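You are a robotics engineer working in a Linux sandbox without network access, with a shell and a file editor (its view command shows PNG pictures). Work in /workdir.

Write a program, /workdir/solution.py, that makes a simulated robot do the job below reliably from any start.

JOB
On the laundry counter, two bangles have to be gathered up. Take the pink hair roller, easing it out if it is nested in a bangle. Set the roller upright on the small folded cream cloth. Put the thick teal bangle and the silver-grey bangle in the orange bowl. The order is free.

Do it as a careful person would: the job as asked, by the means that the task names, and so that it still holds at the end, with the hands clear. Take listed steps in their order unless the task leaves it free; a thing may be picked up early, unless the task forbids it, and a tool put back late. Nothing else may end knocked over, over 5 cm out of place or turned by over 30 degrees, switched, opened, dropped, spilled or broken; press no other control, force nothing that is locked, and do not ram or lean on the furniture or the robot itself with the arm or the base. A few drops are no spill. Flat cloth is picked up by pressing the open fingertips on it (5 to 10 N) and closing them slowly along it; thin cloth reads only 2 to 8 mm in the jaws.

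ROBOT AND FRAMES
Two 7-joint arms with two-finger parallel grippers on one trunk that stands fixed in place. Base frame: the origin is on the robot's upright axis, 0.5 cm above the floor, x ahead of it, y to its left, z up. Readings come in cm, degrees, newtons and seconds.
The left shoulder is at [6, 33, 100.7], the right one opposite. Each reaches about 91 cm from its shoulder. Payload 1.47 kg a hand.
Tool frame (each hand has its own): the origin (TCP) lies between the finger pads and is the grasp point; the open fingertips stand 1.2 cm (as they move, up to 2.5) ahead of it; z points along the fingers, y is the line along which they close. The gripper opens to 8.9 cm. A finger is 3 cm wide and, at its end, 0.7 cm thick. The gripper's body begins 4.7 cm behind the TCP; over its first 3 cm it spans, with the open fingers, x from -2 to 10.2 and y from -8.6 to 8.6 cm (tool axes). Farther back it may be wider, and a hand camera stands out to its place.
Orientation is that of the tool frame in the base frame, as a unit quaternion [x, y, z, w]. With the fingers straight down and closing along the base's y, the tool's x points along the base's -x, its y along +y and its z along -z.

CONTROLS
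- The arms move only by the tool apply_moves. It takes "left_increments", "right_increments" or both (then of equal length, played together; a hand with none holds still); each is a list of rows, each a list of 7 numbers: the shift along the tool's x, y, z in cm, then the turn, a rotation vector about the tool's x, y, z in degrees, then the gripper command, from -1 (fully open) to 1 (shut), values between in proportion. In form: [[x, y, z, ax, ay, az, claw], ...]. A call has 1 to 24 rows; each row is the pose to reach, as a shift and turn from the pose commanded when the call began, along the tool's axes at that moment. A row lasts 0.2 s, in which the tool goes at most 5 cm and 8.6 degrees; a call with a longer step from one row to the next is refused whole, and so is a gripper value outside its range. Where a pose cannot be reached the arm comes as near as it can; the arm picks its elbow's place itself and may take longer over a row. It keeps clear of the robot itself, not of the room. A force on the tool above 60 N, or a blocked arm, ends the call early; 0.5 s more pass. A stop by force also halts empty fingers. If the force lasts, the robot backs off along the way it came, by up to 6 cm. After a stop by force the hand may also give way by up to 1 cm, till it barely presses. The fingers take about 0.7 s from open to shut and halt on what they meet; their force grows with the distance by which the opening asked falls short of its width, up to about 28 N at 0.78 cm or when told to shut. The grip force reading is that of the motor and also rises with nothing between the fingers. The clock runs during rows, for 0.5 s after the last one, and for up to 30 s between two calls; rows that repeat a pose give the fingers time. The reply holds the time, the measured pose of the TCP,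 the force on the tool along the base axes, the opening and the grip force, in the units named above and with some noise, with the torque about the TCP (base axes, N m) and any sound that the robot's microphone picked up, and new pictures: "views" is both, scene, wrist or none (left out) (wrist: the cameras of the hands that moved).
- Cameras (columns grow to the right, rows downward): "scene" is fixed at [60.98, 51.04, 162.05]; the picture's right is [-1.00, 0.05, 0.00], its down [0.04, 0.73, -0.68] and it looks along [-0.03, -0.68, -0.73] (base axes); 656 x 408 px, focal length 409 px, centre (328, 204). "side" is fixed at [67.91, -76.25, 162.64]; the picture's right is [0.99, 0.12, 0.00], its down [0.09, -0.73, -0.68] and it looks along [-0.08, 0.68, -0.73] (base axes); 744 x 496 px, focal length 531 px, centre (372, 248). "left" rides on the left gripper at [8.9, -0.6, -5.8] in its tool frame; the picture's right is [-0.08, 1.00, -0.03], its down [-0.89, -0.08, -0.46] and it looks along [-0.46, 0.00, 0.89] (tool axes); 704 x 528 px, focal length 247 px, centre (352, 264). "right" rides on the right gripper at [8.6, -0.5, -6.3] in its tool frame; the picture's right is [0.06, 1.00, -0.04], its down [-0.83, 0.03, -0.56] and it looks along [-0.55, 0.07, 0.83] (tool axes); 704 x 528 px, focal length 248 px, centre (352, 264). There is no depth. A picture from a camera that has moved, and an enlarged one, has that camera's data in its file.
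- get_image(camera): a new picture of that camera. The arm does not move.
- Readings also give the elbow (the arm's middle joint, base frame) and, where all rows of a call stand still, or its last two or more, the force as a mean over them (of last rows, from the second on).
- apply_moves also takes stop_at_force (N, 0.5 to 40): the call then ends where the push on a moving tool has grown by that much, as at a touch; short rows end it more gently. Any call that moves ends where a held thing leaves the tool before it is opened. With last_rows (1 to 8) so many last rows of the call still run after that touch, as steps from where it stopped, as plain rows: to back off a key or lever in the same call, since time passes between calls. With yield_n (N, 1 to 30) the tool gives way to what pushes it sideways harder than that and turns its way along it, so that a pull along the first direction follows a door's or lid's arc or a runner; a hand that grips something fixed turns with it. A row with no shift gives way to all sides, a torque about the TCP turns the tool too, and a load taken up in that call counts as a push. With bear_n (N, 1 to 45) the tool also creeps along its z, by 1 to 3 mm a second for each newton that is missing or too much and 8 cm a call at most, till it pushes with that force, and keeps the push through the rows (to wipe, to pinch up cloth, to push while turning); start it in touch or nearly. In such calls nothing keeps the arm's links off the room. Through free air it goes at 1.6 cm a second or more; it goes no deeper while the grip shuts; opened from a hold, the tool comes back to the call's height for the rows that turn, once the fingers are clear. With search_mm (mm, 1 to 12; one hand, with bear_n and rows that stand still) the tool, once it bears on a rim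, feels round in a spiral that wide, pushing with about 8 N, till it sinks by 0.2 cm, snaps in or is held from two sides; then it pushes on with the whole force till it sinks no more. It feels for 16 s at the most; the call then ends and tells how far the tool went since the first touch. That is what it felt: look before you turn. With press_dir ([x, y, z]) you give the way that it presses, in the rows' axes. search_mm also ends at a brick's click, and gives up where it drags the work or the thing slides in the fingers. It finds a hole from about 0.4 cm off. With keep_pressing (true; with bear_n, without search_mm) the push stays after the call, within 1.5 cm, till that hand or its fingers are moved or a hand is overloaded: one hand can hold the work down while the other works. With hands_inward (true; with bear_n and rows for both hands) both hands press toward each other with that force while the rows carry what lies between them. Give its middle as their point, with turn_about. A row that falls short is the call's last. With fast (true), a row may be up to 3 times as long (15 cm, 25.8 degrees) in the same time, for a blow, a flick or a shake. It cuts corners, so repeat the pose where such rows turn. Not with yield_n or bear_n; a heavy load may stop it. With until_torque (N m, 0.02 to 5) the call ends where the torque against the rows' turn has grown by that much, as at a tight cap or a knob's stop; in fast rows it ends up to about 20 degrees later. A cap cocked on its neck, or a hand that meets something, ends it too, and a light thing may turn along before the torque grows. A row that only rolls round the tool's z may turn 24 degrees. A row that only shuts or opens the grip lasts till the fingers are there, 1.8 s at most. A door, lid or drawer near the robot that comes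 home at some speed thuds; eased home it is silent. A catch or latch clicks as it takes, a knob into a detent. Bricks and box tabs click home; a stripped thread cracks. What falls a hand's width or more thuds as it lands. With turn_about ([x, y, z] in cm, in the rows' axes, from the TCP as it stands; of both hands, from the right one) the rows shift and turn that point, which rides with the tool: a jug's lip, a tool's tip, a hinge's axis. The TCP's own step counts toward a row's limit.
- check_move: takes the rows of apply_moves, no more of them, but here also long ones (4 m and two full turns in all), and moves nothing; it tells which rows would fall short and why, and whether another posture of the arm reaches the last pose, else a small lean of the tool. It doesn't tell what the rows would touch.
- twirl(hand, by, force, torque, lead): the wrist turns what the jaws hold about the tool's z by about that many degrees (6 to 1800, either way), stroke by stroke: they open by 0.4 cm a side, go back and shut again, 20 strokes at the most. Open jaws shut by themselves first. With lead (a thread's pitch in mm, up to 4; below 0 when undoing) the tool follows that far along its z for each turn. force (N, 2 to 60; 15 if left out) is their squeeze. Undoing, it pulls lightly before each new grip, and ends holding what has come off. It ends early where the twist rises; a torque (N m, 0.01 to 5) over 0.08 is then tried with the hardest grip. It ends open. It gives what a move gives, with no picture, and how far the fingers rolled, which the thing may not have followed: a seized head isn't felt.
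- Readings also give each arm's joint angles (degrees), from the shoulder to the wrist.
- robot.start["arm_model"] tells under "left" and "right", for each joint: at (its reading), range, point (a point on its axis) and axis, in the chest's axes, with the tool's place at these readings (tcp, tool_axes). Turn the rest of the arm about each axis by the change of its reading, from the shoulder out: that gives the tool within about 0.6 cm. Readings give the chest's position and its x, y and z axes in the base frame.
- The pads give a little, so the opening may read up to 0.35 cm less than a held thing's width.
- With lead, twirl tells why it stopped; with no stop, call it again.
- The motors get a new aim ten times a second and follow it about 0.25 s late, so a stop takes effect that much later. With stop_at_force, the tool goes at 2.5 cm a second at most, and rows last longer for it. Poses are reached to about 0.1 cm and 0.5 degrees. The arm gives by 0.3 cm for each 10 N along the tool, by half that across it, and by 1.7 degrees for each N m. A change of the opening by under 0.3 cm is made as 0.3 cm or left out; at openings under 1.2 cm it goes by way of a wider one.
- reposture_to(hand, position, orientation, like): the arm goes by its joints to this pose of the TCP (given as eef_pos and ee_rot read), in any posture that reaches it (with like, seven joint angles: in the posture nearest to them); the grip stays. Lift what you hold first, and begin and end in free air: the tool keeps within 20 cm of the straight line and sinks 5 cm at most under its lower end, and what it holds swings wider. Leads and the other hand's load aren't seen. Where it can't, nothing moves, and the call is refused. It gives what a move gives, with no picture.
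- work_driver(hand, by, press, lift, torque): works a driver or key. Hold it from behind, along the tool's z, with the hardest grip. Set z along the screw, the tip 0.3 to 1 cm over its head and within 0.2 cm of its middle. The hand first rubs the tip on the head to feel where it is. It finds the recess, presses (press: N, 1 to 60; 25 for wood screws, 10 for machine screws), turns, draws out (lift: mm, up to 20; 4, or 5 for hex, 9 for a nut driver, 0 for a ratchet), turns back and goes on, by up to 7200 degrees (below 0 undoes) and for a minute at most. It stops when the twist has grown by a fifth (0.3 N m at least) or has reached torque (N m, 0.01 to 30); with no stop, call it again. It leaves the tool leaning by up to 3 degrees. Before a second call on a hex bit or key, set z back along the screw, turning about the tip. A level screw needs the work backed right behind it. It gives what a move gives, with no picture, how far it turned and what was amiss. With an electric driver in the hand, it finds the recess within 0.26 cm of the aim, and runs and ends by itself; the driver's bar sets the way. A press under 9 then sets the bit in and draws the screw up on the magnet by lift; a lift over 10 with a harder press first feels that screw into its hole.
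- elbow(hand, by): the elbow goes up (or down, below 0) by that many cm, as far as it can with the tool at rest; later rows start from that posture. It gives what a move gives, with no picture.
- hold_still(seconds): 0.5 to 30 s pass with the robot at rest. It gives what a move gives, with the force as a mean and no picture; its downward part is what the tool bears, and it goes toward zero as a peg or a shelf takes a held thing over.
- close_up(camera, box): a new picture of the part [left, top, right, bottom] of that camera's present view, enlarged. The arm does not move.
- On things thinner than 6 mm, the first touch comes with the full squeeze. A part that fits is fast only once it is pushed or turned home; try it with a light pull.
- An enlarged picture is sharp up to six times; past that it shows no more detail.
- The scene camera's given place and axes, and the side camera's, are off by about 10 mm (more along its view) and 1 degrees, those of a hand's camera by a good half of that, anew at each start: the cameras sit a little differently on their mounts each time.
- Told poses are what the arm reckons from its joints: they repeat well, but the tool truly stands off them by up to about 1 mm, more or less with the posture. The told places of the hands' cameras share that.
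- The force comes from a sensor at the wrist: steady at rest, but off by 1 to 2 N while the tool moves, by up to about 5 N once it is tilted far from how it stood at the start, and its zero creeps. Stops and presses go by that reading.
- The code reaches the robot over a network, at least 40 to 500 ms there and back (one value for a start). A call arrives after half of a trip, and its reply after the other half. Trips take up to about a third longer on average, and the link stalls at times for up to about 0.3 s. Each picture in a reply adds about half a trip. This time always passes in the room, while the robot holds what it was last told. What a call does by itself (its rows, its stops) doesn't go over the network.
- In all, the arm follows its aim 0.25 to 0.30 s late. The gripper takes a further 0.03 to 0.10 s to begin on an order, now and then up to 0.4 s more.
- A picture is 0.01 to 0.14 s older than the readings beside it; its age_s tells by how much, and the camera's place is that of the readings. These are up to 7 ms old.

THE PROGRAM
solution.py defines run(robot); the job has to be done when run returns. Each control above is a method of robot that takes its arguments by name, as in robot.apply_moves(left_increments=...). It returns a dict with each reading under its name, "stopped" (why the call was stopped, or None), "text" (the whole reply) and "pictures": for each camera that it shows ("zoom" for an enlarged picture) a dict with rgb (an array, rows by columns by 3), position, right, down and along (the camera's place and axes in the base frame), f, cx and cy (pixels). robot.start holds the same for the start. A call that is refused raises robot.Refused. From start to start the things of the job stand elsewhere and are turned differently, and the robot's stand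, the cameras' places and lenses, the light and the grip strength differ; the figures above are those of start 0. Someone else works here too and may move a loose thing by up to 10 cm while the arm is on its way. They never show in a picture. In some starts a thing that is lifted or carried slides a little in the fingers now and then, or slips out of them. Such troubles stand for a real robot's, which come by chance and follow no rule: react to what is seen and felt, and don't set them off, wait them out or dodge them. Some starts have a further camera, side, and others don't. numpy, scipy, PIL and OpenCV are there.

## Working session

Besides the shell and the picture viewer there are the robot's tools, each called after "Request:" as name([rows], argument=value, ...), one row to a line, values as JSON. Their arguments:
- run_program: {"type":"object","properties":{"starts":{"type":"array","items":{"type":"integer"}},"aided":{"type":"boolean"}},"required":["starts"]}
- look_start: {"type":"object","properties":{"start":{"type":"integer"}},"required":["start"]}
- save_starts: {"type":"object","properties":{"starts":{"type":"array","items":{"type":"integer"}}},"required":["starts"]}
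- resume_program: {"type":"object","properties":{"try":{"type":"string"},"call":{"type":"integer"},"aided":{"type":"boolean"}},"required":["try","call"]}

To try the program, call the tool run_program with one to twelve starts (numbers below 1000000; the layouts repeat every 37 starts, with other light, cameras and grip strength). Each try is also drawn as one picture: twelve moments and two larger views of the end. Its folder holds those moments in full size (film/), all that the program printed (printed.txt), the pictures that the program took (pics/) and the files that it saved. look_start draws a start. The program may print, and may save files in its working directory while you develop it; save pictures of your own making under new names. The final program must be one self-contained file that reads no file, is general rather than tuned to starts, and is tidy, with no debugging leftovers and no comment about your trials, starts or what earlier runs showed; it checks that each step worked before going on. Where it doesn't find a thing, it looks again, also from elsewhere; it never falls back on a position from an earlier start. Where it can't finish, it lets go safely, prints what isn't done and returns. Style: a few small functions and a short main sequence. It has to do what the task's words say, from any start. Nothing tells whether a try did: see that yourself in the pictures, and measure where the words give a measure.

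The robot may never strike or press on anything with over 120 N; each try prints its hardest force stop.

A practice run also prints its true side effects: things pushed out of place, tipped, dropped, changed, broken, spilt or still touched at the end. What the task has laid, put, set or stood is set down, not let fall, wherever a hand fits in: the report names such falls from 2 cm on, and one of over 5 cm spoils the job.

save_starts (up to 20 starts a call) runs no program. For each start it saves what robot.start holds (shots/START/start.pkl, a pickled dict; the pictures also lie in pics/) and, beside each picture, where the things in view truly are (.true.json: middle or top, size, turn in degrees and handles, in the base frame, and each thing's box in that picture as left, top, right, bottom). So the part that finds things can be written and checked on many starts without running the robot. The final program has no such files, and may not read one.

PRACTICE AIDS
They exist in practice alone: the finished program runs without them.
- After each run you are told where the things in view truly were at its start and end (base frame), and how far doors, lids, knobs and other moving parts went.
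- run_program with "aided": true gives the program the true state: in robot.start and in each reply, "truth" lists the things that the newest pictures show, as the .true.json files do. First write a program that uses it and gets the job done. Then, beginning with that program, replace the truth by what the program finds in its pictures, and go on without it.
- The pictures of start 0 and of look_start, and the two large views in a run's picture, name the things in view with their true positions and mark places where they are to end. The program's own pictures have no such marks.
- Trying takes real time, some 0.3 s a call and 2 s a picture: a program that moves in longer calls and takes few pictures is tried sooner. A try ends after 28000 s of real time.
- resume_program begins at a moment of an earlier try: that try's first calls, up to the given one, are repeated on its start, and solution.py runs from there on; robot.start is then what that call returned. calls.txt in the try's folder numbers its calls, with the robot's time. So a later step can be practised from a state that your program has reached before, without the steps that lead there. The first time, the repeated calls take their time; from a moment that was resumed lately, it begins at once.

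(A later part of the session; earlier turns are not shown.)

View /workdir/runs/035_start7422/film.png

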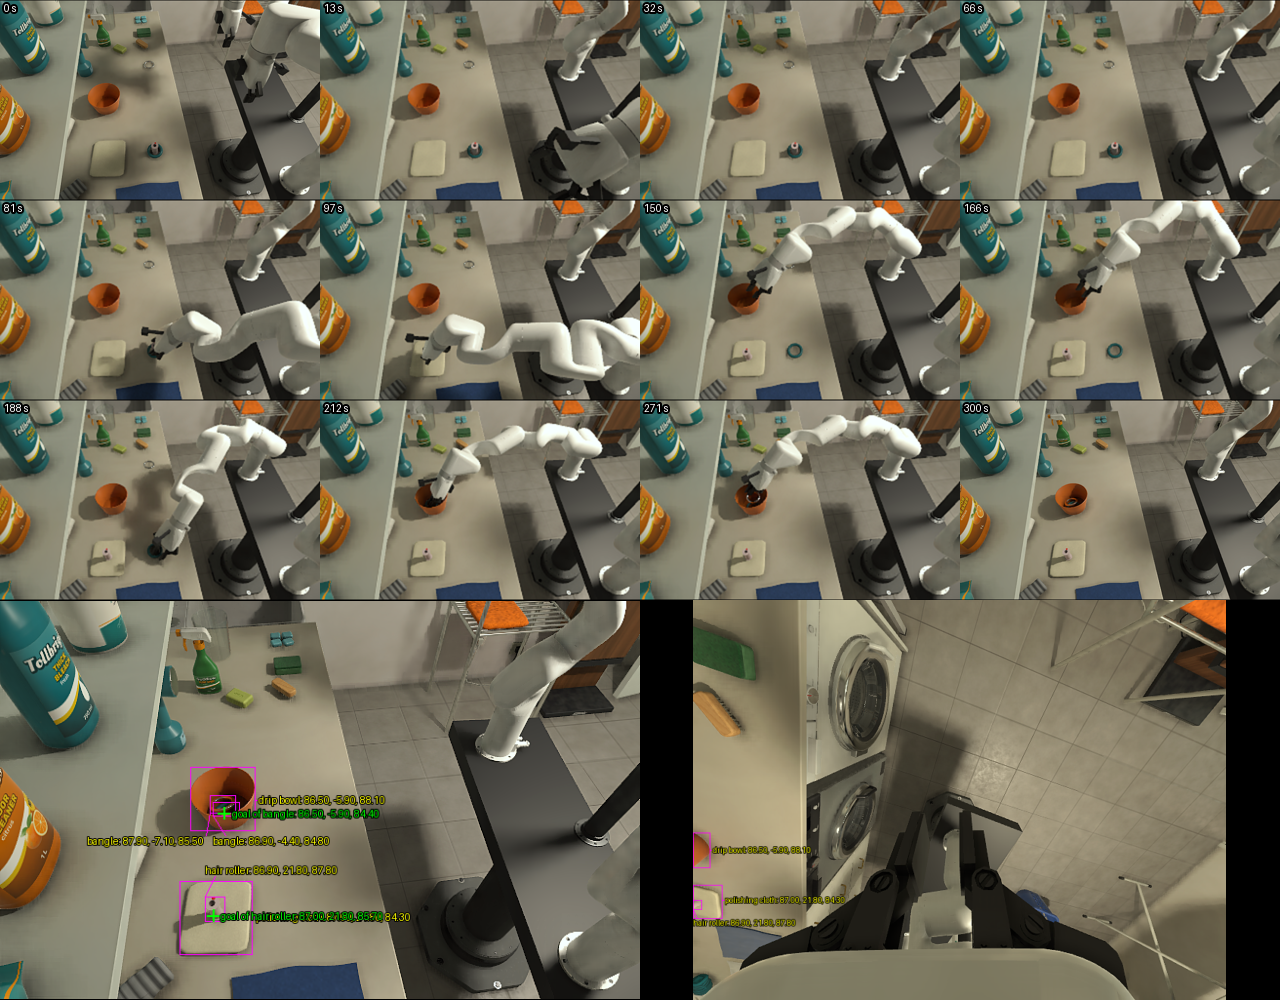

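Request:
run_program(starts=[7424,7425,7426,7427,7428,7429,7430,7431,7432,7433,7434,7435])

```text
start 7424: the program ran to its end; ended at 214 s after 82 calls; force stops 0; side effects: none; picture: runs/036_start7424/film.png
truly, at the start (base frame, cm): hair roller middle [32.3, 50.5, 93.5], turned -22.0 degrees; polishing cloth middle [30.8, 69.2, 91.1], turned 143.0 degrees; bangle middle [31.9, 50.3, 91.2], turned -26.0 degrees; drip bowl middle [67.3, 64.9, 95.1], turned 142.0 degrees; bangle middle [72.0, 39.4, 91.0], turned -67.0 degrees; flannel middle [13.2, 86.5, 90.7], its own corners [[12.0, 106.1, 90.7], [-5.9, 86.1, 90.7], [14.1, 67.7, 90.7], [32.0, 87.7, 90.7]], 100% lying open
truly, at the end (base frame, cm): hair roller middle [30.8, 69.0, 94.8], turned -42.0 degrees; polishing cloth middle [30.8, 69.2, 91.1], turned 143.0 degrees; bangle middle [69.2, 64.7, 91.6], turned -4.0 degrees; drip bowl middle [67.3, 64.9, 95.1], turned 142.0 degrees; bangle middle [65.3, 65.5, 92.2], turned -29.0 degrees; flannel middle [13.2, 86.5, 90.7], its own corners [[12.0, 106.1, 90.7], [-5.9, 86.1, 90.7], [14.1, 67.7, 90.7], [32.0, 87.7, 90.7]], 100% lying open
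truly, parts that move: hand steamer steam switch slides from 0 (shut) to 14 (open) mm: 0 at the start, 0 to 0 on the way, 0 at the end; tumble dryer program dial turns from 0 (shut) to 315 (open) degrees: -0 at the start, -0 to -0 on the way, -0 at the end; tumble dryer power button slides from 0 (shut) to 2 (open) mm: -0 at the start, -0 to -0 on the way, -0 at the end; tumble dryer water tank slides from 0 (shut) to 206 (open) mm: 0 at the start, 0 to 0 on the way, 0 at the end; laundry chest duster drawer slides from 0 (shut) to 406 (open) mm: 0 at the start, 0 to 0 on the way, 0 at the end; washing machine soap drawer slides from 0 (shut) to 206 (open) mm: 0 at the start, 0 to 0 on the way, 0 at the end; washing machine program dial turns from 0 (shut) to 315 (open) degrees: -0 at the start, -0 to -0 on the way, -0 at the end
The hair roller is upright on the cloth.
The teal bangle is in the bowl.
The silver bangle is in the bowl.

start 7425: the program ran to its end; ended at 234 s after 86 calls; force stops 0; side effects: none; picture: runs/036_start7425/film.png
truly, at the start (base frame, cm): hair roller middle [59.5, -26.2, 87.2], turned -159.0 degrees; polishing cloth middle [72.6, 11.5, 84.9], turned -59.0 degrees; bangle middle [59.5, -26.2, 85.0], turned -159.0 degrees; drip bowl middle [85.2, -30.6, 88.7], turned -93.0 degrees; bangle middle [77.0, -46.4, 84.8], turned 65.0 degrees
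truly, at the end (base frame, cm): hair roller middle [72.4, 11.4, 88.4], turned -132.0 degrees; polishing cloth middle [72.6, 11.5, 84.9], turned -59.0 degrees; bangle middle [85.3, -29.9, 85.4], turned -139.0 degrees; drip bowl middle [85.2, -30.6, 88.7], turned -93.0 degrees; bangle middle [85.5, -28.7, 86.5], turned 80.0 degrees
truly, parts that move: tumble dryer program dial turns from 0 (shut) to 315 (open) degrees: -0 at the start, -0 to -0 on the way, -0 at the end; tumble dryer water tank slides from 0 (shut) to 193 (open) mm: 0 at the start, 0 to 0 on the way, 0 at the end; laundry chest duster drawer slides from 0 (shut) to 381 (open) mm: 0 at the start, 0 to 0 on the way, 0 at the end; hand steamer steam switch slides from 0 (shut) to 14 (open) mm: 0 at the start, 0 to 0 on the way, 0 at the end; stain spray trigger turns from 0 (shut) to 20 (open) degrees: -0 at the start, -0 to -0 on the way, -0 at the end
The hair roller is upright on the cloth.
The teal bangle is in the bowl.
The silver bangle is in the bowl.

start 7426: the program ran to its end; ended at 249 s after 85 calls; force stops 0; side effects: none; picture: runs/036_start7426/film.png
truly, at the start (base frame, cm): hair roller middle [63.2, 14.8, 87.3], turned -143.0 degrees; polishing cloth middle [89.2, 10.5, 85.0], turned -10.0 degrees; bangle middle [63.2, 14.8, 85.1], turned -143.0 degrees; drip bowl middle [80.2, -19.5, 88.8], turned -106.0 degrees; bangle middle [65.0, -11.6, 84.9], turned 34.0 degrees
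truly, at the end (base frame, cm): hair roller middle [88.9, 10.3, 88.4], turned -141.0 degrees; polishing cloth middle [89.2, 10.5, 85.0], turned -10.0 degrees; bangle middle [80.6, -18.2, 85.5], turned -150.0 degrees; drip bowl middle [80.2, -19.5, 88.8], turned -106.0 degrees; bangle middle [79.8, -18.7, 86.6], turned 53.0 degrees
truly, parts that move: hand steamer steam switch slides from 0 (shut) to 13 (open) mm: 0 at the start, 0 to 0 on the way, 0 at the end; tumble dryer water tank slides from 0 (shut) to 191 (open) mm: 0 at the start, 0 to 0 on the way, 0 at the end
The hair roller is upright on the cloth.
The teal bangle is in the bowl.
The silver bangle is in the bowl.

start 7427: the program ran to its end; ended at 226 s after 83 calls; force stops 0; side effects: none; picture: runs/036_start7427/film.png
truly, at the start (base frame, cm): hair roller middle [50.8, 17.6, 87.1], turned 152.0 degrees; polishing cloth middle [67.9, 27.5, 84.8], turned -117.0 degrees; bangle middle [50.8, 17.6, 84.9], turned 152.0 degrees; drip bowl middle [78.8, 10.3, 88.5], turned -84.0 degrees; bangle middle [70.1, -24.9, 84.7], turned -81.0 degrees
truly, at the end (base frame, cm): hair roller middle [67.6, 27.6, 88.2], turned 166.0 degrees; polishing cloth middle [67.9, 27.5, 84.8], turned -117.0 degrees; bangle middle [79.3, 11.2, 85.3], turned -176.0 degrees; drip bowl middle [78.8, 10.3, 88.5], turned -84.0 degrees; bangle middle [78.0, 8.6, 86.0], turned -67.0 degrees
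truly, parts that move: stain spray trigger turns from 0 (shut) to 20 (open) degrees: -0 at the start, -0 to -0 on the way, -0 at the end
The hair roller is upright on the cloth.
The teal bangle is in the bowl.
The silver bangle is in the bowl.

start 7428: the program ran to its end; ended at 226 s after 83 calls; force stops 0; side effects: none; picture: runs/036_start7428/film.png
truly, at the start (base frame, cm): hair roller middle [42.8, 32.3, 99.1], turned 148.0 degrees; polishing cloth middle [57.9, 59.9, 96.5], turned 132.0 degrees; bangle middle [42.5, 32.3, 96.6], turned 138.0 degrees; drip bowl middle [84.7, 54.3, 100.7], turned 124.0 degrees; bangle middle [71.6, 29.3, 96.4], turned -120.0 degrees; tumble dryer program dial middle [35.1, 41.3, 84.7], turned to -0.0 degrees (shut 0.0, open 315.0)
truly, at the end (base frame, cm): hair roller middle [57.7, 59.6, 100.4], turned 176.0 degrees; polishing cloth middle [57.9, 59.9, 96.5], turned 132.0 degrees; bangle middle [86.7, 53.2, 97.0], turned 129.0 degrees; drip bowl middle [84.6, 54.3, 100.7], turned 124.0 degrees; bangle middle [85.0, 55.6, 97.9], turned -60.0 degrees; flannel middle [8.7, 90.8, 96.1], its own corners [[7.4, 111.3, 96.1], [-11.2, 90.3, 96.1], [9.7, 71.2, 96.1], [28.4, 92.2, 96.1]], 100% lying open; tumble dryer water tank middle [25.9, 61.0, 83.8], slid to 0.0 (shut 0.0, open 21.6)
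truly, parts that move: tumble dryer program dial turns from 0 (shut) to 315 (open) degrees: -0 at the start, -0 to -0 on the way, -0 at the end; tumble dryer water tank slides from 0 (shut) to 216 (open) mm: 0 at the start, 0 to 0 on the way, 0 at the end; tumble dryer power button slides from 0 (shut) to 2 (open) mm: -0 at the start, -0 to -0 on the way, -0 at the end; tumble dryer start button slides from 0 (shut) to 2 (open) mm: -0 at the start, -0 to -0 on the way, -0 at the end; washing machine soap drawer slides from 0 (shut) to 216 (open) mm: 0 at the start, 0 to 0 on the way, 0 at the end; hand steamer steam switch slides from 0 (shut) to 15 (open) mm: 0 at the start, 0 to 0 on the way, 0 at the end; washing machine program dial turns from 0 (shut) to 315 (open) degrees: -0 at the start, -0 to -0 on the way, -0 at the end
The hair roller is upright on the cloth.
The teal bangle is in the bowl.
The silver bangle is in the bowl.

start 7429: the program ran to its end; ended at 233 s after 84 calls; force stops 0; side effects: none; picture: runs/036_start7429/film.png
truly, at the start (base frame, cm): hair roller middle [53.3, -26.7, 95.8], turned 112.0 degrees; polishing cloth middle [60.4, -12.1, 93.3], turned 54.0 degrees; bangle middle [53.5, -26.6, 93.4], turned 91.0 degrees; drip bowl middle [86.5, -30.5, 97.4], turned -105.0 degrees; bangle middle [55.0, -40.8, 93.2], turned 35.0 degrees
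truly, at the end (base frame, cm): hair roller middle [60.2, -12.1, 97.0], turned 124.0 degrees; polishing cloth middle [60.4, -12.1, 93.3], turned 54.0 degrees; bangle middle [88.6, -31.2, 93.8], turned 45.0 degrees; drip bowl middle [86.5, -30.5, 97.4], turned -105.0 degrees; bangle middle [87.7, -31.6, 95.0], turned 6.0 degrees
truly, parts that move: tumble dryer program dial turns from 0 (shut) to 315 (open) degrees: -0 at the start, -0 to -0 on the way, -0 at the end; stain spray trigger turns from 0 (shut) to 20 (open) degrees: -0 at the start, -0 to -0 on the way, -0 at the end
The hair roller is upright on the cloth.
The teal bangle is in the bowl.
The silver bangle is in the bowl.

start 7430: the program ran to its end; ended at 242 s after 86 calls; force stops 0; side effects: none; picture: runs/036_start7430/film.png
truly, at the start (base frame, cm): hair roller middle [68.1, -4.3, 85.5], turned 104.0 degrees; polishing cloth middle [75.4, 16.1, 83.2], turned -134.0 degrees; bangle middle [68.1, -4.3, 83.3], turned 104.0 degrees; drip bowl middle [84.0, -30.7, 86.9], turned -5.0 degrees; bangle middle [83.5, -13.6, 83.1], turned 1.0 degrees
truly, at the end (base frame, cm): hair roller middle [75.3, 16.1, 86.6], turned 121.0 degrees; polishing cloth middle [75.4, 16.1, 83.2], turned -134.0 degrees; bangle middle [84.5, -29.6, 83.7], turned 92.0 degrees; drip bowl middle [84.0, -30.7, 86.9], turned -5.0 degrees; bangle middle [83.6, -31.8, 84.5], turned -38.0 degrees
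truly, parts that move: hand steamer steam switch slides from 0 (shut) to 13 (open) mm: 0 at the start, 0 to 0 on the way, 0 at the end
The hair roller is upright on the cloth.
The teal bangle is in the bowl.
The silver bangle is in the bowl.

start 7431: the program ran to its end; ended at 254 s after 83 calls; force stops 0; side effects: none; picture: runs/036_start7431/film.png
truly, at the start (base frame, cm): hair roller middle [53.5, -13.9, 94.2], turned 168.0 degrees; polishing cloth middle [56.1, 0.6, 91.7], turned -106.0 degrees; bangle middle [53.0, -13.9, 91.8], turned 177.0 degrees; drip bowl middle [78.5, -3.2, 95.7], turned 20.0 degrees; bangle middle [53.6, -25.4, 91.6], turned 125.0 degrees
truly, at the end (base frame, cm): hair roller middle [55.9, 0.6, 95.4], turned 179.0 degrees; polishing cloth middle [56.1, 0.6, 91.7], turned -106.0 degrees; bangle middle [79.1, -1.9, 92.2], turned -157.0 degrees; drip bowl middle [78.5, -3.0, 95.7], turned 20.0 degrees; bangle middle [80.1, -4.1, 93.1], turned 115.0 degrees; sponge middle [49.2, -82.5, 92.7]
truly, parts that move: tumble dryer water tank slides from 0 (shut) to 207 (open) mm: 0 at the start, 0 to 0 on the way, 0 at the end; stain spray trigger turns from 0 (shut) to 20 (open) degrees: -0 at the start, -0 to -0 on the way, -0 at the end
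The hair roller is upright on the cloth.
The teal bangle is in the bowl.
The silver bangle is in the bowl.

start 7432: the program ran to its end; ended at 233 s after 85 calls; force stops 0; side effects: none; picture: runs/036_start7432/film.png
truly, at the start (base frame, cm): hair roller middle [59.9, 15.5, 86.8], turned -122.0 degrees; polishing cloth middle [77.2, 15.4, 84.5], turned 170.0 degrees; bangle middle [59.9, 15.5, 84.6], turned -122.0 degrees; drip bowl middle [81.8, -23.6, 88.2], turned -150.0 degrees; bangle middle [67.2, -21.7, 84.4], turned -113.0 degrees
truly, at the end (base frame, cm): hair roller middle [76.9, 15.4, 87.9], turned -118.0 degrees; polishing cloth middle [77.2, 15.4, 84.5], turned 170.0 degrees; bangle middle [83.5, -23.9, 84.9], turned -123.0 degrees; drip bowl middle [81.8, -23.6, 88.2], turned -150.0 degrees; bangle middle [81.3, -25.8, 85.6], turned -63.0 degrees
truly, parts that move: hand steamer steam switch slides from 0 (shut) to 13 (open) mm: 0 at the start, 0 to 0 on the way, 0 at the end; tumble dryer water tank slides from 0 (shut) to 191 (open) mm: 0 at the start, 0 to 0 on the way, 0 at the end; tumble dryer program dial turns from 0 (shut) to 315 (open) degrees: -0 at the start, -0 to -0 on the way, -0 at the end; laundry chest duster drawer slides from 0 (shut) to 377 (open) mm: 0 at the start, 0 to 0 on the way, 0 at the end; stain spray trigger turns from 0 (shut) to 20 (open) degrees: -0 at the start, -0 to -0 on the way, -0 at the end
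The hair roller is upright on the cloth.
The teal bangle is in the bowl.
The silver bangle is in the bowl.

start 7433: the program ran to its end; ended at 252 s after 83 calls; force stops 0; side effects: none; picture: runs/036_start7433/film.png
truly, at the start (base frame, cm): hair roller middle [59.8, -0.3, 94.4], turned 133.0 degrees; polishing cloth middle [65.8, 19.0, 91.9], turned -58.0 degrees; bangle middle [59.6, -0.6, 92.0], turned 147.0 degrees; drip bowl middle [66.6, -26.4, 96.0], turned -120.0 degrees; bangle middle [62.9, -42.1, 91.8], turned 28.0 degrees
truly, at the end (base frame, cm): hair roller middle [65.6, 19.0, 95.6], turned 151.0 degrees; polishing cloth middle [65.8, 19.0, 91.9], turned -58.0 degrees; bangle middle [66.9, -25.3, 92.4], turned 140.0 degrees; drip bowl middle [66.7, -26.3, 96.0], turned -120.0 degrees; bangle middle [68.9, -24.9, 93.5], turned 21.0 degrees
truly, parts that move: tumble dryer program dial turns from 0 (shut) to 315 (open) degrees: -0 at the start, -0 to -0 on the way, -0 at the end; hand steamer steam switch slides from 0 (shut) to 15 (open) mm: 0 at the start, 0 to 0 on the way, 0 at the end
The hair roller is upright on the cloth.
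The teal bangle is in the bowl.
The silver bangle is in the bowl.

start 7434: the program ran to its end; ended at 250 s after 93 calls; force stops 0; side effects: none; picture: runs/036_start7434/film.png
truly, at the start (base frame, cm): hair roller middle [80.3, -30.7, 96.1], turned -102.0 degrees; polishing cloth middle [65.9, 8.6, 93.6], turned 59.0 degrees; bangle middle [79.9, -30.9, 93.7], turned -96.0 degrees; drip bowl middle [90.2, -15.4, 97.7], turned 145.0 degrees; bangle middle [46.3, -33.1, 93.4], turned 92.0 degrees
truly, at the end (base frame, cm): hair roller middle [65.4, 8.6, 97.3], turned -65.0 degrees; polishing cloth middle [65.9, 8.6, 93.6], turned 59.0 degrees; bangle middle [88.0, -13.6, 94.1], turned -51.0 degrees; drip bowl middle [86.4, -15.1, 97.7], turned 147.0 degrees; bangle middle [88.5, -15.9, 95.1], turned 86.0 degrees; sponge middle [53.5, -74.1, 94.6]
truly, parts that move: tumble dryer program dial turns from 0 (shut) to 315 (open) degrees: -0 at the start, -0 to -0 on the way, -0 at the end; tumble dryer water tank slides from 0 (shut) to 210 (open) mm: 0 at the start, 0 to 0 on the way, 0 at the end; tumble dryer start button slides from 0 (shut) to 2 (open) mm: -0 at the start, -0 to -0 on the way, -0 at the end; hand steamer steam switch slides from 0 (shut) to 15 (open) mm: 0 at the start, 0 to 0 on the way, 0 at the end; stain spray trigger turns from 0 (shut) to 20 (open) degrees: -0 at the start, -0 to -0 on the way, -0 at the end
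The hair roller is upright on the cloth.
The teal bangle is in the bowl.
The silver bangle is in the bowl.

start 7435: the program ran to its end; ended at 223 s after 84 calls; force stops 0; side effects: none; picture: runs/036_start7435/film.png
truly, at the start (base frame, cm): hair roller middle [70.4, -3.8, 96.2], turned 163.0 degrees; polishing cloth middle [82.9, -24.2, 93.7], turned -60.0 degrees; bangle middle [70.9, -3.6, 93.8], turned 167.0 degrees; drip bowl middle [82.9, -51.8, 97.9], turned -155.0 degrees; bangle middle [66.4, -38.5, 93.6], turned 136.0 degrees
truly, at the end (base frame, cm): hair roller middle [82.8, -24.1, 97.5], turned 146.0 degrees; polishing cloth middle [82.9, -24.2, 93.7], turned -60.0 degrees; bangle middle [84.5, -50.6, 94.2], turned 162.0 degrees; drip bowl middle [82.9, -51.8, 97.9], turned -155.0 degrees; bangle middle [82.6, -53.3, 95.0], turned 163.0 degrees; laundry capsule middle [17.9, -62.5, 94.0], turned -176.0 degrees; laundry capsule middle [27.0, -65.9, 94.0], turned 145.0 degrees; laundry capsule middle [13.4, -69.1, 94.0], turned -175.0 degrees; laundry capsule middle [18.6, -75.4, 94.0], turned 165.0 degrees; sponge middle [36.9, -59.1, 94.8]; measuring jug middle [36.0, -87.6, 100.8], turned -138.0 degrees; stain spray trigger middle [59.1, -68.8, 112.3], turned to -0.0 degrees (shut 0.0, open 20.0); stain brush middle [45.2, -48.3, 94.9], turned -135.0 degrees; stain spray middle [58.9, -65.5, 105.0], turned 93.0 degrees
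truly, parts that move: stain spray trigger turns from 0 (shut) to 20 (open) degrees: -0 at the start, -0 to -0 on the way, -0 at the end; hand steamer steam switch slides from 0 (shut) to 15 (open) mm: 0 at the start, 0 to 0 on the way, 0 at the end; washing machine soap drawer slides from 0 (shut) to 214 (open) mm: 0 at the start, 0 to 0 on the way, 0 at the end; tumble dryer power button slides from 0 (shut) to 2 (open) mm: -0 at the start, -0 to -0 on the way, -0 at the end; tumble dryer program dial turns from 0 (shut) to 315 (open) degrees: -0 at the start, -0 to -0 on the way, -0 at the end; tumble dryer water tank slides from 0 (shut) to 214 (open) mm: 0 at the start, 0 to 0 on the way, 0 at the end
The hair roller is upright on the cloth.
The teal bangle is in the bowl.
The silver bangle is in the bowl.
```

```bash
cd /workdir/dev; cmp ../solution.py bak4/solution.py && echo same
```

```text
same
```

Request:
run_program(starts=[7436,7437,7438,7439,7440,7441,7442,7443,7444,7445,7446,7447])

```text
start 7436: the program ran to its end; ended at 221 s after 86 calls; force stops 0; side effects: none; picture: runs/037_start7436/film.png
truly, at the start (base frame, cm): hair roller middle [56.1, -4.2, 88.1], turned 64.0 degrees; polishing cloth middle [63.7, 20.2, 85.7], turned -58.0 degrees; bangle middle [56.1, -4.2, 85.8], turned 64.0 degrees; drip bowl middle [80.6, -4.8, 89.5], turned -153.0 degrees; bangle middle [66.2, -11.2, 85.7], turned -91.0 degrees
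truly, at the end (base frame, cm): hair roller middle [63.5, 20.3, 89.2], turned 88.0 degrees; polishing cloth middle [63.7, 20.2, 85.7], turned -58.0 degrees; bangle middle [80.6, -3.5, 86.2], turned 76.0 degrees; drip bowl middle [80.6, -4.8, 89.5], turned -153.0 degrees; bangle middle [80.6, -3.6, 87.4], turned -70.0 degrees
truly, parts that move: hand steamer steam switch slides from 0 (shut) to 13 (open) mm: 0 at the start, 0 to 0 on the way, 0 at the end
The hair roller is upright on the cloth.
The teal bangle is in the bowl.
The silver bangle is in the bowl.

start 7437: the program ran to its end; ended at 229 s after 84 calls; force stops 0; side effects: none; picture: runs/037_start7437/film.png
truly, at the start (base frame, cm): hair roller middle [72.5, -38.5, 86.8], turned -171.0 degrees; polishing cloth middle [65.2, 13.9, 84.5], turned -89.0 degrees; bangle middle [72.5, -38.5, 84.6], turned -171.0 degrees; drip bowl middle [87.6, -28.5, 88.3], turned 8.0 degrees; bangle middle [58.7, -41.9, 84.4], turned 110.0 degrees
truly, at the end (base frame, cm): hair roller middle [65.0, 14.0, 88.0], turned -128.0 degrees; polishing cloth middle [65.2, 13.9, 84.5], turned -89.0 degrees; bangle middle [87.4, -28.0, 85.0], turned -154.0 degrees; drip bowl middle [87.6, -28.5, 88.3], turned 8.0 degrees; bangle middle [88.1, -27.9, 86.1], turned 114.0 degrees
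truly, parts that move: hand steamer steam switch slides from 0 (shut) to 13 (open) mm: 0 at the start, 0 to 0 on the way, 0 at the end; stain spray trigger turns from 0 (shut) to 20 (open) degrees: -0 at the start, -0 to -0 on the way, -0 at the end
The hair roller is upright on the cloth.
The teal bangle is in the bowl.
The silver bangle is in the bowl.

start 7438: the program ran to its end; ended at 232 s after 84 calls; force stops 0; side effects: none; picture: runs/037_start7438/film.png
truly, at the start (base frame, cm): hair roller middle [64.5, -13.1, 98.7], turned 14.0 degrees; polishing cloth middle [82.2, 19.1, 96.2], turned -84.0 degrees; bangle middle [65.2, -12.9, 96.4], turned 22.0 degrees; drip bowl middle [81.5, -22.5, 100.4], turned -67.0 degrees; bangle middle [64.7, -39.1, 96.0], turned 43.0 degrees
truly, at the end (base frame, cm): hair roller middle [82.1, 19.0, 100.0], turned 42.0 degrees; polishing cloth middle [82.2, 19.1, 96.2], turned -84.0 degrees; bangle middle [82.6, -20.8, 96.7], turned 34.0 degrees; drip bowl middle [81.5, -22.5, 100.4], turned -67.0 degrees; bangle middle [82.7, -21.0, 98.0], turned 81.0 degrees
truly, parts that move: tumble dryer water tank slides from 0 (shut) to 216 (open) mm: 0 at the start, 0 to 0 on the way, 0 at the end; tumble dryer program dial turns from 0 (shut) to 315 (open) degrees: -0 at the start, -0 to -0 on the way, -0 at the end; stain spray trigger turns from 0 (shut) to 20 (open) degrees: -0 at the start, -0 to -0 on the way, -0 at the end
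The hair roller is upright on the cloth.
The teal bangle is in the bowl.
The silver bangle is in the bowl.

start 7439: the program ran to its end; ended at 217 s after 84 calls; force stops 0; side effects: none; picture: runs/037_start7439/film.png
truly, at the start (base frame, cm): hair roller middle [58.5, -26.7, 97.1], turned -18.0 degrees; polishing cloth middle [83.6, 10.1, 94.6], turned 70.0 degrees; bangle middle [58.4, -27.3, 94.7], turned -15.0 degrees; drip bowl middle [77.2, -27.7, 98.8], turned -104.0 degrees; bangle middle [60.5, -39.0, 94.5], turned -78.0 degrees
truly, at the end (base frame, cm): hair roller middle [83.1, 10.1, 98.4], turned 14.0 degrees; polishing cloth middle [83.6, 10.1, 94.6], turned 70.0 degrees; bangle middle [78.4, -26.2, 95.1], turned 3.0 degrees; drip bowl middle [77.2, -27.7, 98.8], turned -104.0 degrees; bangle middle [79.0, -29.3, 96.0], turned -72.0 degrees; stain brush middle [55.9, -57.2, 95.8], turned -53.0 degrees
truly, parts that move: tumble dryer program dial turns from 0 (shut) to 315 (open) degrees: -0 at the start, -0 to -0 on the way, -0 at the end; tumble dryer water tank slides from 0 (shut) to 213 (open) mm: 0 at the start, 0 to 0 on the way, 0 at the end; hand steamer steam switch slides from 0 (shut) to 15 (open) mm: 0 at the start, 0 to 0 on the way, 0 at the end; stain spray trigger turns from 0 (shut) to 20 (open) degrees: -0 at the start, -0 to -0 on the way, -0 at the end
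The hair roller is upright on the cloth.
The teal bangle is in the bowl.
The silver bangle is in the bowl.

start 7440: the program ran to its end; ended at 217 s after 82 calls; force stops 0; side effects: none; picture: runs/037_start7440/film.png
truly, at the start (base frame, cm): hair roller middle [41.0, 44.2, 97.0], turned -101.0 degrees; polishing cloth middle [18.9, 63.6, 94.4], turned -78.0 degrees; bangle middle [41.3, 44.1, 94.5], turned -110.0 degrees; drip bowl middle [55.8, 59.8, 98.6], turned 40.0 degrees; bangle middle [68.1, 26.7, 94.3], turned -14.0 degrees; tumble dryer program dial middle [32.9, 45.0, 82.7], turned to -0.0 degrees (shut 0.0, open 315.0)
truly, at the end (base frame, cm): hair roller middle [18.8, 63.4, 98.2], turned -52.0 degrees; polishing cloth middle [18.9, 63.6, 94.4], turned -78.0 degrees; bangle middle [56.2, 61.7, 94.9], turned -109.0 degrees; drip bowl middle [55.8, 59.8, 98.6], turned 40.0 degrees; bangle middle [56.5, 62.2, 96.2], turned 17.0 degrees; tumble dryer water tank middle [23.9, 64.4, 81.9], slid to 0.0 (shut 0.0, open 21.3); flannel middle [6.9, 93.6, 94.1], its own corners [[5.5, 113.9, 94.1], [-12.8, 93.1, 94.1], [7.9, 74.3, 94.1], [26.3, 95.1, 94.1]], 100% lying open
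truly, parts that move: tumble dryer program dial turns from 0 (shut) to 315 (open) degrees: -0 at the start, -0 to -0 on the way, -0 at the end; tumble dryer water tank slides from 0 (shut) to 213 (open) mm: 0 at the start, 0 to 0 on the way, 0 at the end; hand steamer steam switch slides from 0 (shut) to 15 (open) mm: 0 at the start, 0 to 0 on the way, 0 at the end; tumble dryer power button slides from 0 (shut) to 2 (open) mm: -0 at the start, -0 to -0 on the way, -0 at the end; tumble dryer start button slides from 0 (shut) to 2 (open) mm: -0 at the start, -0 to -0 on the way, -0 at the end; washing machine soap drawer slides from 0 (shut) to 213 (open) mm: 0 at the start, 0 to 0 on the way, 0 at the end; washing machine program dial turns from 0 (shut) to 315 (open) degrees: -0 at the start, -0 to -0 on the way, -0 at the end
The hair roller is upright on the cloth.
The teal bangle is in the bowl.
The silver bangle is in the bowl.

start 7441: the program ran to its end; ended at 215 s after 84 calls; force stops 0; side effects: none; picture: runs/037_start7441/film.png
truly, at the start (base frame, cm): hair roller middle [67.0, 2.8, 93.7], turned 73.0 degrees; polishing cloth middle [63.6, 24.3, 91.2], turned -171.0 degrees; bangle middle [66.5, 2.4, 91.4], turned 77.0 degrees; drip bowl middle [76.5, -28.7, 95.3], turned 81.0 degrees; bangle middle [59.6, -35.6, 91.1], turned 120.0 degrees
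truly, at the end (base frame, cm): hair roller middle [63.4, 24.1, 95.0], turned 91.0 degrees; polishing cloth middle [63.6, 24.3, 91.2], turned -171.0 degrees; bangle middle [77.3, -27.3, 91.8], turned 68.0 degrees; drip bowl middle [76.5, -28.7, 95.3], turned 81.0 degrees; bangle middle [78.4, -27.3, 93.0], turned 116.0 degrees
truly, parts that move: tumble dryer program dial turns from 0 (shut) to 315 (open) degrees: -0 at the start, -0 to -0 on the way, -0 at the end; hand steamer steam switch slides from 0 (shut) to 15 (open) mm: 0 at the start, 0 to 0 on the way, 0 at the end
The hair roller is upright on the cloth.
The teal bangle is in the bowl.
The silver bangle is in the bowl.

start 7442: the program ran to its end; ended at 222 s after 84 calls; force stops 0; side effects: none; picture: runs/037_start7442/film.png
truly, at the start (base frame, cm): hair roller middle [58.9, 8.1, 83.1], turned -45.0 degrees; polishing cloth middle [68.5, 26.8, 80.8], turned -13.0 degrees; bangle middle [58.9, 8.1, 80.9], turned -45.0 degrees; drip bowl middle [73.3, 1.3, 84.5], turned -88.0 degrees; bangle middle [69.3, -22.6, 80.8], turned -43.0 degrees
truly, at the end (base frame, cm): hair roller middle [68.4, 26.6, 84.2], turned -25.0 degrees; polishing cloth middle [68.5, 26.8, 80.8], turned -13.0 degrees; bangle middle [73.9, 1.7, 81.3], turned -26.0 degrees; drip bowl middle [73.3, 1.3, 84.5], turned -88.0 degrees; bangle middle [72.5, 2.3, 82.3], turned -5.0 degrees
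truly, parts that move: laundry chest duster drawer slides from 0 (shut) to 363 (open) mm: 25.2 at the start, 25.2 to 25.2 on the way, 25.2 at the end; tumble dryer door turns from 0 (shut) to 130 (open) degrees: 0 at the start, 0 to 0 on the way, 0 at the end
The hair roller is upright on the cloth.
The teal bangle is in the bowl.
The silver bangle is in the bowl.

start 7443: the program ran to its end; ended at 272 s after 96 calls; force stops 0; side effects: none; picture: runs/037_start7443/film.png
truly, at the start (base frame, cm): hair roller middle [68.7, -12.6, 85.0], turned -92.0 degrees; polishing cloth middle [65.4, 10.0, 82.7], turned -20.0 degrees; bangle middle [68.7, -12.6, 82.8], turned -92.0 degrees; drip bowl middle [91.1, -14.3, 86.4], turned 13.0 degrees; bangle middle [62.6, -35.0, 82.7], turned -13.0 degrees
truly, at the end (base frame, cm): hair roller middle [65.2, 10.0, 86.1], turned -76.0 degrees; polishing cloth middle [65.4, 10.0, 82.7], turned -20.0 degrees; bangle middle [88.4, -14.0, 83.2], turned -77.0 degrees; drip bowl middle [87.3, -14.0, 86.4], turned 16.0 degrees; bangle middle [88.1, -12.9, 84.3], turned 23.0 degrees
truly, parts that move: hand steamer steam switch slides from 0 (shut) to 13 (open) mm: 0 at the start, 0 to 0 on the way, 0 at the end; stain spray trigger turns from 0 (shut) to 20 (open) degrees: -0 at the start, -0 to -0 on the way, -0 at the end
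The hair roller is upright on the cloth.
The teal bangle is in the bowl.
The silver bangle is in the bowl.

start 7444: the program ran to its end; ended at 224 s after 87 calls; force stops 0; side effects: none; picture: runs/037_start7444/film.png
truly, at the start (base frame, cm): hair roller middle [63.5, 8.6, 94.1], turned -89.0 degrees; polishing cloth middle [78.8, 31.4, 91.6], turned -42.0 degrees; bangle middle [64.0, 8.7, 91.7], turned -83.0 degrees; drip bowl middle [83.7, -13.6, 95.7], turned -163.0 degrees; bangle middle [79.0, -30.1, 91.5], turned 169.0 degrees
truly, at the end (base frame, cm): hair roller middle [78.6, 31.3, 95.3], turned -68.0 degrees; polishing cloth middle [78.8, 31.4, 91.6], turned -42.0 degrees; bangle middle [85.3, -15.0, 92.1], turned -128.0 degrees; drip bowl middle [83.9, -13.7, 95.7], turned -162.0 degrees; bangle middle [84.8, -11.6, 92.9], turned -160.0 degrees
truly, parts that move: tumble dryer water tank slides from 0 (shut) to 208 (open) mm: 0 at the start, 0 to 0 on the way, 0 at the end; tumble dryer program dial turns from 0 (shut) to 315 (open) degrees: -0 at the start, -0 to -0 on the way, -0 at the end; tumble dryer power button slides from 0 (shut) to 2 (open) mm: -0 at the start, -0 to -0 on the way, -0 at the end; tumble dryer start button slides from 0 (shut) to 2 (open) mm: -0 at the start, -0 to -0 on the way, -0 at the end; laundry chest duster drawer slides from 0 (shut) to 409 (open) mm: 0 at the start, 0 to 0 on the way, 0 at the end; hand steamer steam switch slides from 0 (shut) to 15 (open) mm: 0 at the start, 0 to 0 on the way, 0 at the end; stain spray trigger turns from 0 (shut) to 20 (open) degrees: -0 at the start, -0 to -0 on the way, -0 at the end
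The hair roller is upright on the cloth.
The teal bangle is in the bowl.
The silver bangle is in the bowl.

start 7445: the program ran to its end; ended at 300 s after 125 calls; force stops 0; side effects: none; picture: runs/037_start7445/film.png
truly, at the start (base frame, cm): hair roller middle [65.2, -19.5, 86.9], turned -65.0 degrees; polishing cloth middle [67.7, 27.7, 84.7], turned 129.0 degrees; bangle middle [65.2, -19.5, 84.7], turned -65.0 degrees; drip bowl middle [85.0, -25.6, 88.4], turned 101.0 degrees; bangle middle [80.3, -9.4, 84.6], turned 93.0 degrees
truly, at the end (base frame, cm): hair roller middle [68.6, 28.6, 88.1], turned -118.0 degrees; polishing cloth middle [67.7, 27.7, 84.7], turned 129.0 degrees; bangle middle [85.8, -24.5, 85.1], turned -45.0 degrees; drip bowl middle [85.0, -25.6, 88.4], turned 101.0 degrees; bangle middle [85.4, -24.4, 86.3], turned 94.0 degrees
truly, parts that move: tumble dryer power button slides from 0 (shut) to 2 (open) mm: -0 at the start, -0 to -0 on the way, -0 at the end; washing machine soap drawer slides from 0 (shut) to 191 (open) mm: 0 at the start, 0 to 0 on the way, 0 at the end; tumble dryer program dial turns from 0 (shut) to 315 (open) degrees: -0 at the start, -0 to -0 on the way, -0 at the end; hand steamer steam switch slides from 0 (shut) to 13 (open) mm: 0 at the start, 0 to 0 on the way, 0 at the end; washing machine program dial turns from 0 (shut) to 315 (open) degrees: -0 at the start, -0 to -0 on the way, -0 at the end; tumble dryer water tank slides from 0 (shut) to 191 (open) mm: 0 at the start, 0 to 0 on the way, 0 at the end
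Trouble: the left hand was stopped: stopped in row 20 (left hand): the held thing left the tool; the commanded pose is now the measured one
Trouble: the hair roller has not been found
The hair roller is upright on the cloth.
The teal bangle is in the bowl.
The silver bangle is in the bowl.

start 7446: the program ran to its end; ended at 240 s after 83 calls; force stops 0; side effects: none; picture: runs/037_start7446/film.png
truly, at the start (base frame, cm): hair roller middle [61.6, 3.5, 88.3], turned -1.0 degrees; polishing cloth middle [61.7, 15.9, 86.0], turned -72.0 degrees; bangle middle [61.6, 3.5, 86.1], turned -1.0 degrees; drip bowl middle [81.2, -14.3, 89.8], turned 24.0 degrees; bangle middle [79.5, -36.2, 85.9], turned -143.0 degrees
truly, at the end (base frame, cm): hair roller middle [61.7, 15.9, 89.4], turned 10.0 degrees; polishing cloth middle [61.7, 15.9, 86.0], turned -72.0 degrees; bangle middle [81.5, -14.1, 86.5], turned 18.0 degrees; drip bowl middle [81.3, -14.3, 89.8], turned 24.0 degrees; bangle middle [81.7, -13.0, 87.6], turned -122.0 degrees
truly, parts that move: stain spray trigger turns from 0 (shut) to 20 (open) degrees: -0 at the start, -0 to -0 on the way, -0 at the end; hand steamer steam switch slides from 0 (shut) to 13 (open) mm: 0 at the start, 0 to 0 on the way, 0 at the end
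The hair roller is upright on the cloth.
The teal bangle is in the bowl.
The silver bangle is in the bowl.

start 7447: the program ran to its end; ended at 206 s after 83 calls; force stops 0; side effects: none; picture: runs/037_start7447/film.png
truly, at the start (base frame, cm): hair roller middle [60.3, -7.7, 84.3], turned -77.0 degrees; polishing cloth middle [66.0, 16.3, 82.1], turned 32.0 degrees; bangle middle [60.3, -7.7, 82.1], turned -77.0 degrees; drip bowl middle [77.8, -8.6, 85.7], turned 86.0 degrees; bangle middle [62.1, -25.9, 82.0], turned -114.0 degrees; tumble dryer program dial middle [51.3, 0.8, 71.8], turned to -0.0 degrees (shut 0.0, open 315.0)
truly, at the end (base frame, cm): hair roller middle [66.1, 16.5, 85.4], turned -60.0 degrees; polishing cloth middle [66.0, 16.3, 82.1], turned 32.0 degrees; bangle middle [78.0, -7.3, 82.5], turned -67.0 degrees; drip bowl middle [77.8, -8.6, 85.7], turned 86.0 degrees; bangle middle [77.2, -7.9, 83.6], turned -73.0 degrees
truly, parts that move: tumble dryer program dial turns from 0 (shut) to 315 (open) degrees: -0 at the start, -0 to -0 on the way, -0 at the end; hand steamer steam switch slides from 0 (shut) to 13 (open) mm: 0 at the start, 0 to 0 on the way, 0 at the end; stain spray trigger turns from 0 (shut) to 20 (open) degrees: -0 at the start, -0 to -0 on the way, -0 at the end
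The hair roller is upright on the cloth.
The teal bangle is in the bowl.
The silver bangle is in the bowl.
```

View /workdir/runs/037_start7445/film.png

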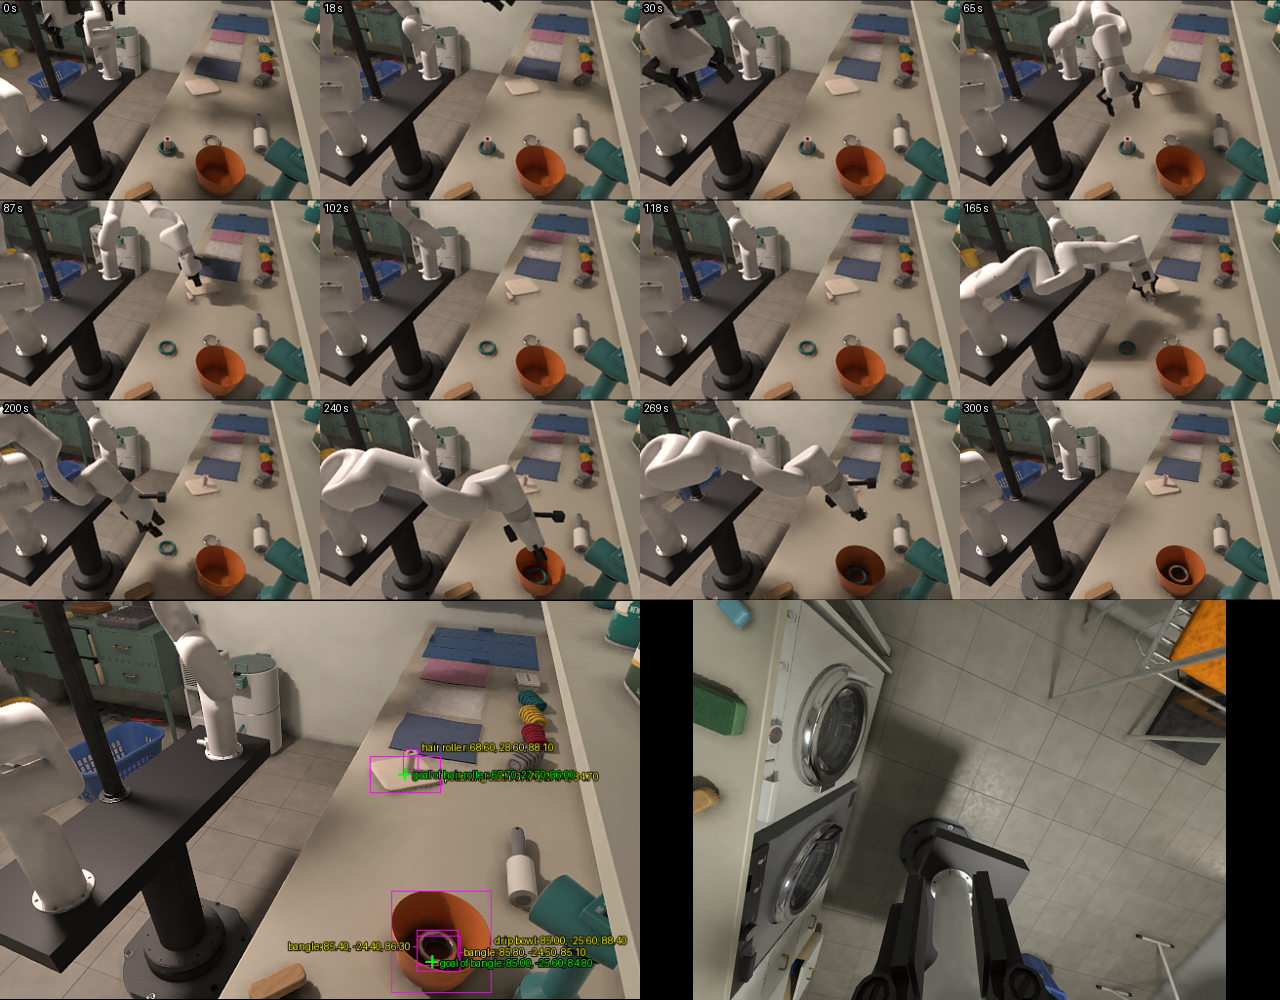

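```bash
cd /workdir; cmp solution.py dev/bak4/solution.py && echo same; grep -n "^import\|^from\|print(" solution.py; grep -n "#" solution.py; grep -nic "truth\|open(\|pickle\|trial" solution.py; grep -l Trouble runs/03[567]*/printed.txt
```

```text
same
5:import functools
6:import itertools
7:from types import SimpleNamespace as Plan
9:import cv2
10:import numpy as np
11:from scipy import ndimage
12:from scipy.optimize import least_squares, minimize
13:from scipy.spatial.transform import Rotation
1127:            print("Trouble:", trouble)
1136:            print("Trouble in clearing the hands:", trouble)
1146:        print(f"The {NAMES[name]} is {goal}." if worked else f"NOT DONE: the {NAMES[name]} has not been seen {goal}.")
21:SHELF_BACK, SHELF_UP = 36, 48  # the wall shelf's lower front edge, from the counter's front edge
22:BANGLES = {"teal": (3.0, 0.72), "silver": (2.95, 0.5)}  # radius of the ring and of its tube
26:EASY_COST, WORST_COST = 2.5, 10  # the costs from which a plan is cramped, and from which it is not tried
27:LIKELY, SURE = 0.4, 0.52  # the scores from which a spot is worth a closer look, and from which it is the thing
28:BOWL_LEEWAY = 4.1  # how far from its first place the bowl may be left
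30:PARKED = 65, 36, 22, 10  # bearing, distance and height from the shoulder, and the fingers' tilt and roll
31:ELBOW_UP = -65, 0, 0, 70, 0, 100, 0  # joint angles of an easy posture near the parking place
44:# ---------------------------------------------------------------- the hands
107:        self.mount = np.zeros(6)  # how its camera is turned and shifted from the told pose
108:        self.tint = np.zeros(2)  # the counter's colour in that camera
110:        self.taken = None  # the plan by which it took what it holds
111:        self.tried = []  # the plans by which it has gone for things
221:# ---------------------------------------------------------------- the cameras
327:# ---------------------------------------------------------------- finding things
457:        self.needed = 0.75  # the share of a pattern that has to be in view for a full score
549:# For each thing, the height at which it shows best and how well a spot matches it.
564:        self.mistaken = []  # names and places where a closer look did not show the thing
565:        self.top_yaw = self.top_sign = 0  # where the fallen roller's top points, and how clearly that has shown
697:# ---------------------------------------------------------------- planning
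748:        plans[-1].cost += 15 * axes[2, 1] ** 2  # a canted hand grips less deeply
871:# ---------------------------------------------------------------- getting about
881:    if first @ last < 0.1:  # the short way round would overwind the wrist
989:# ---------------------------------------------------------------- handling things
1076:# ---------------------------------------------------------------- the job
1141:    for name in ("roller", "teal", "silver", "roller"):  # the roller again, to see that it still stands
0
runs/037_start7445/printed.txt
```

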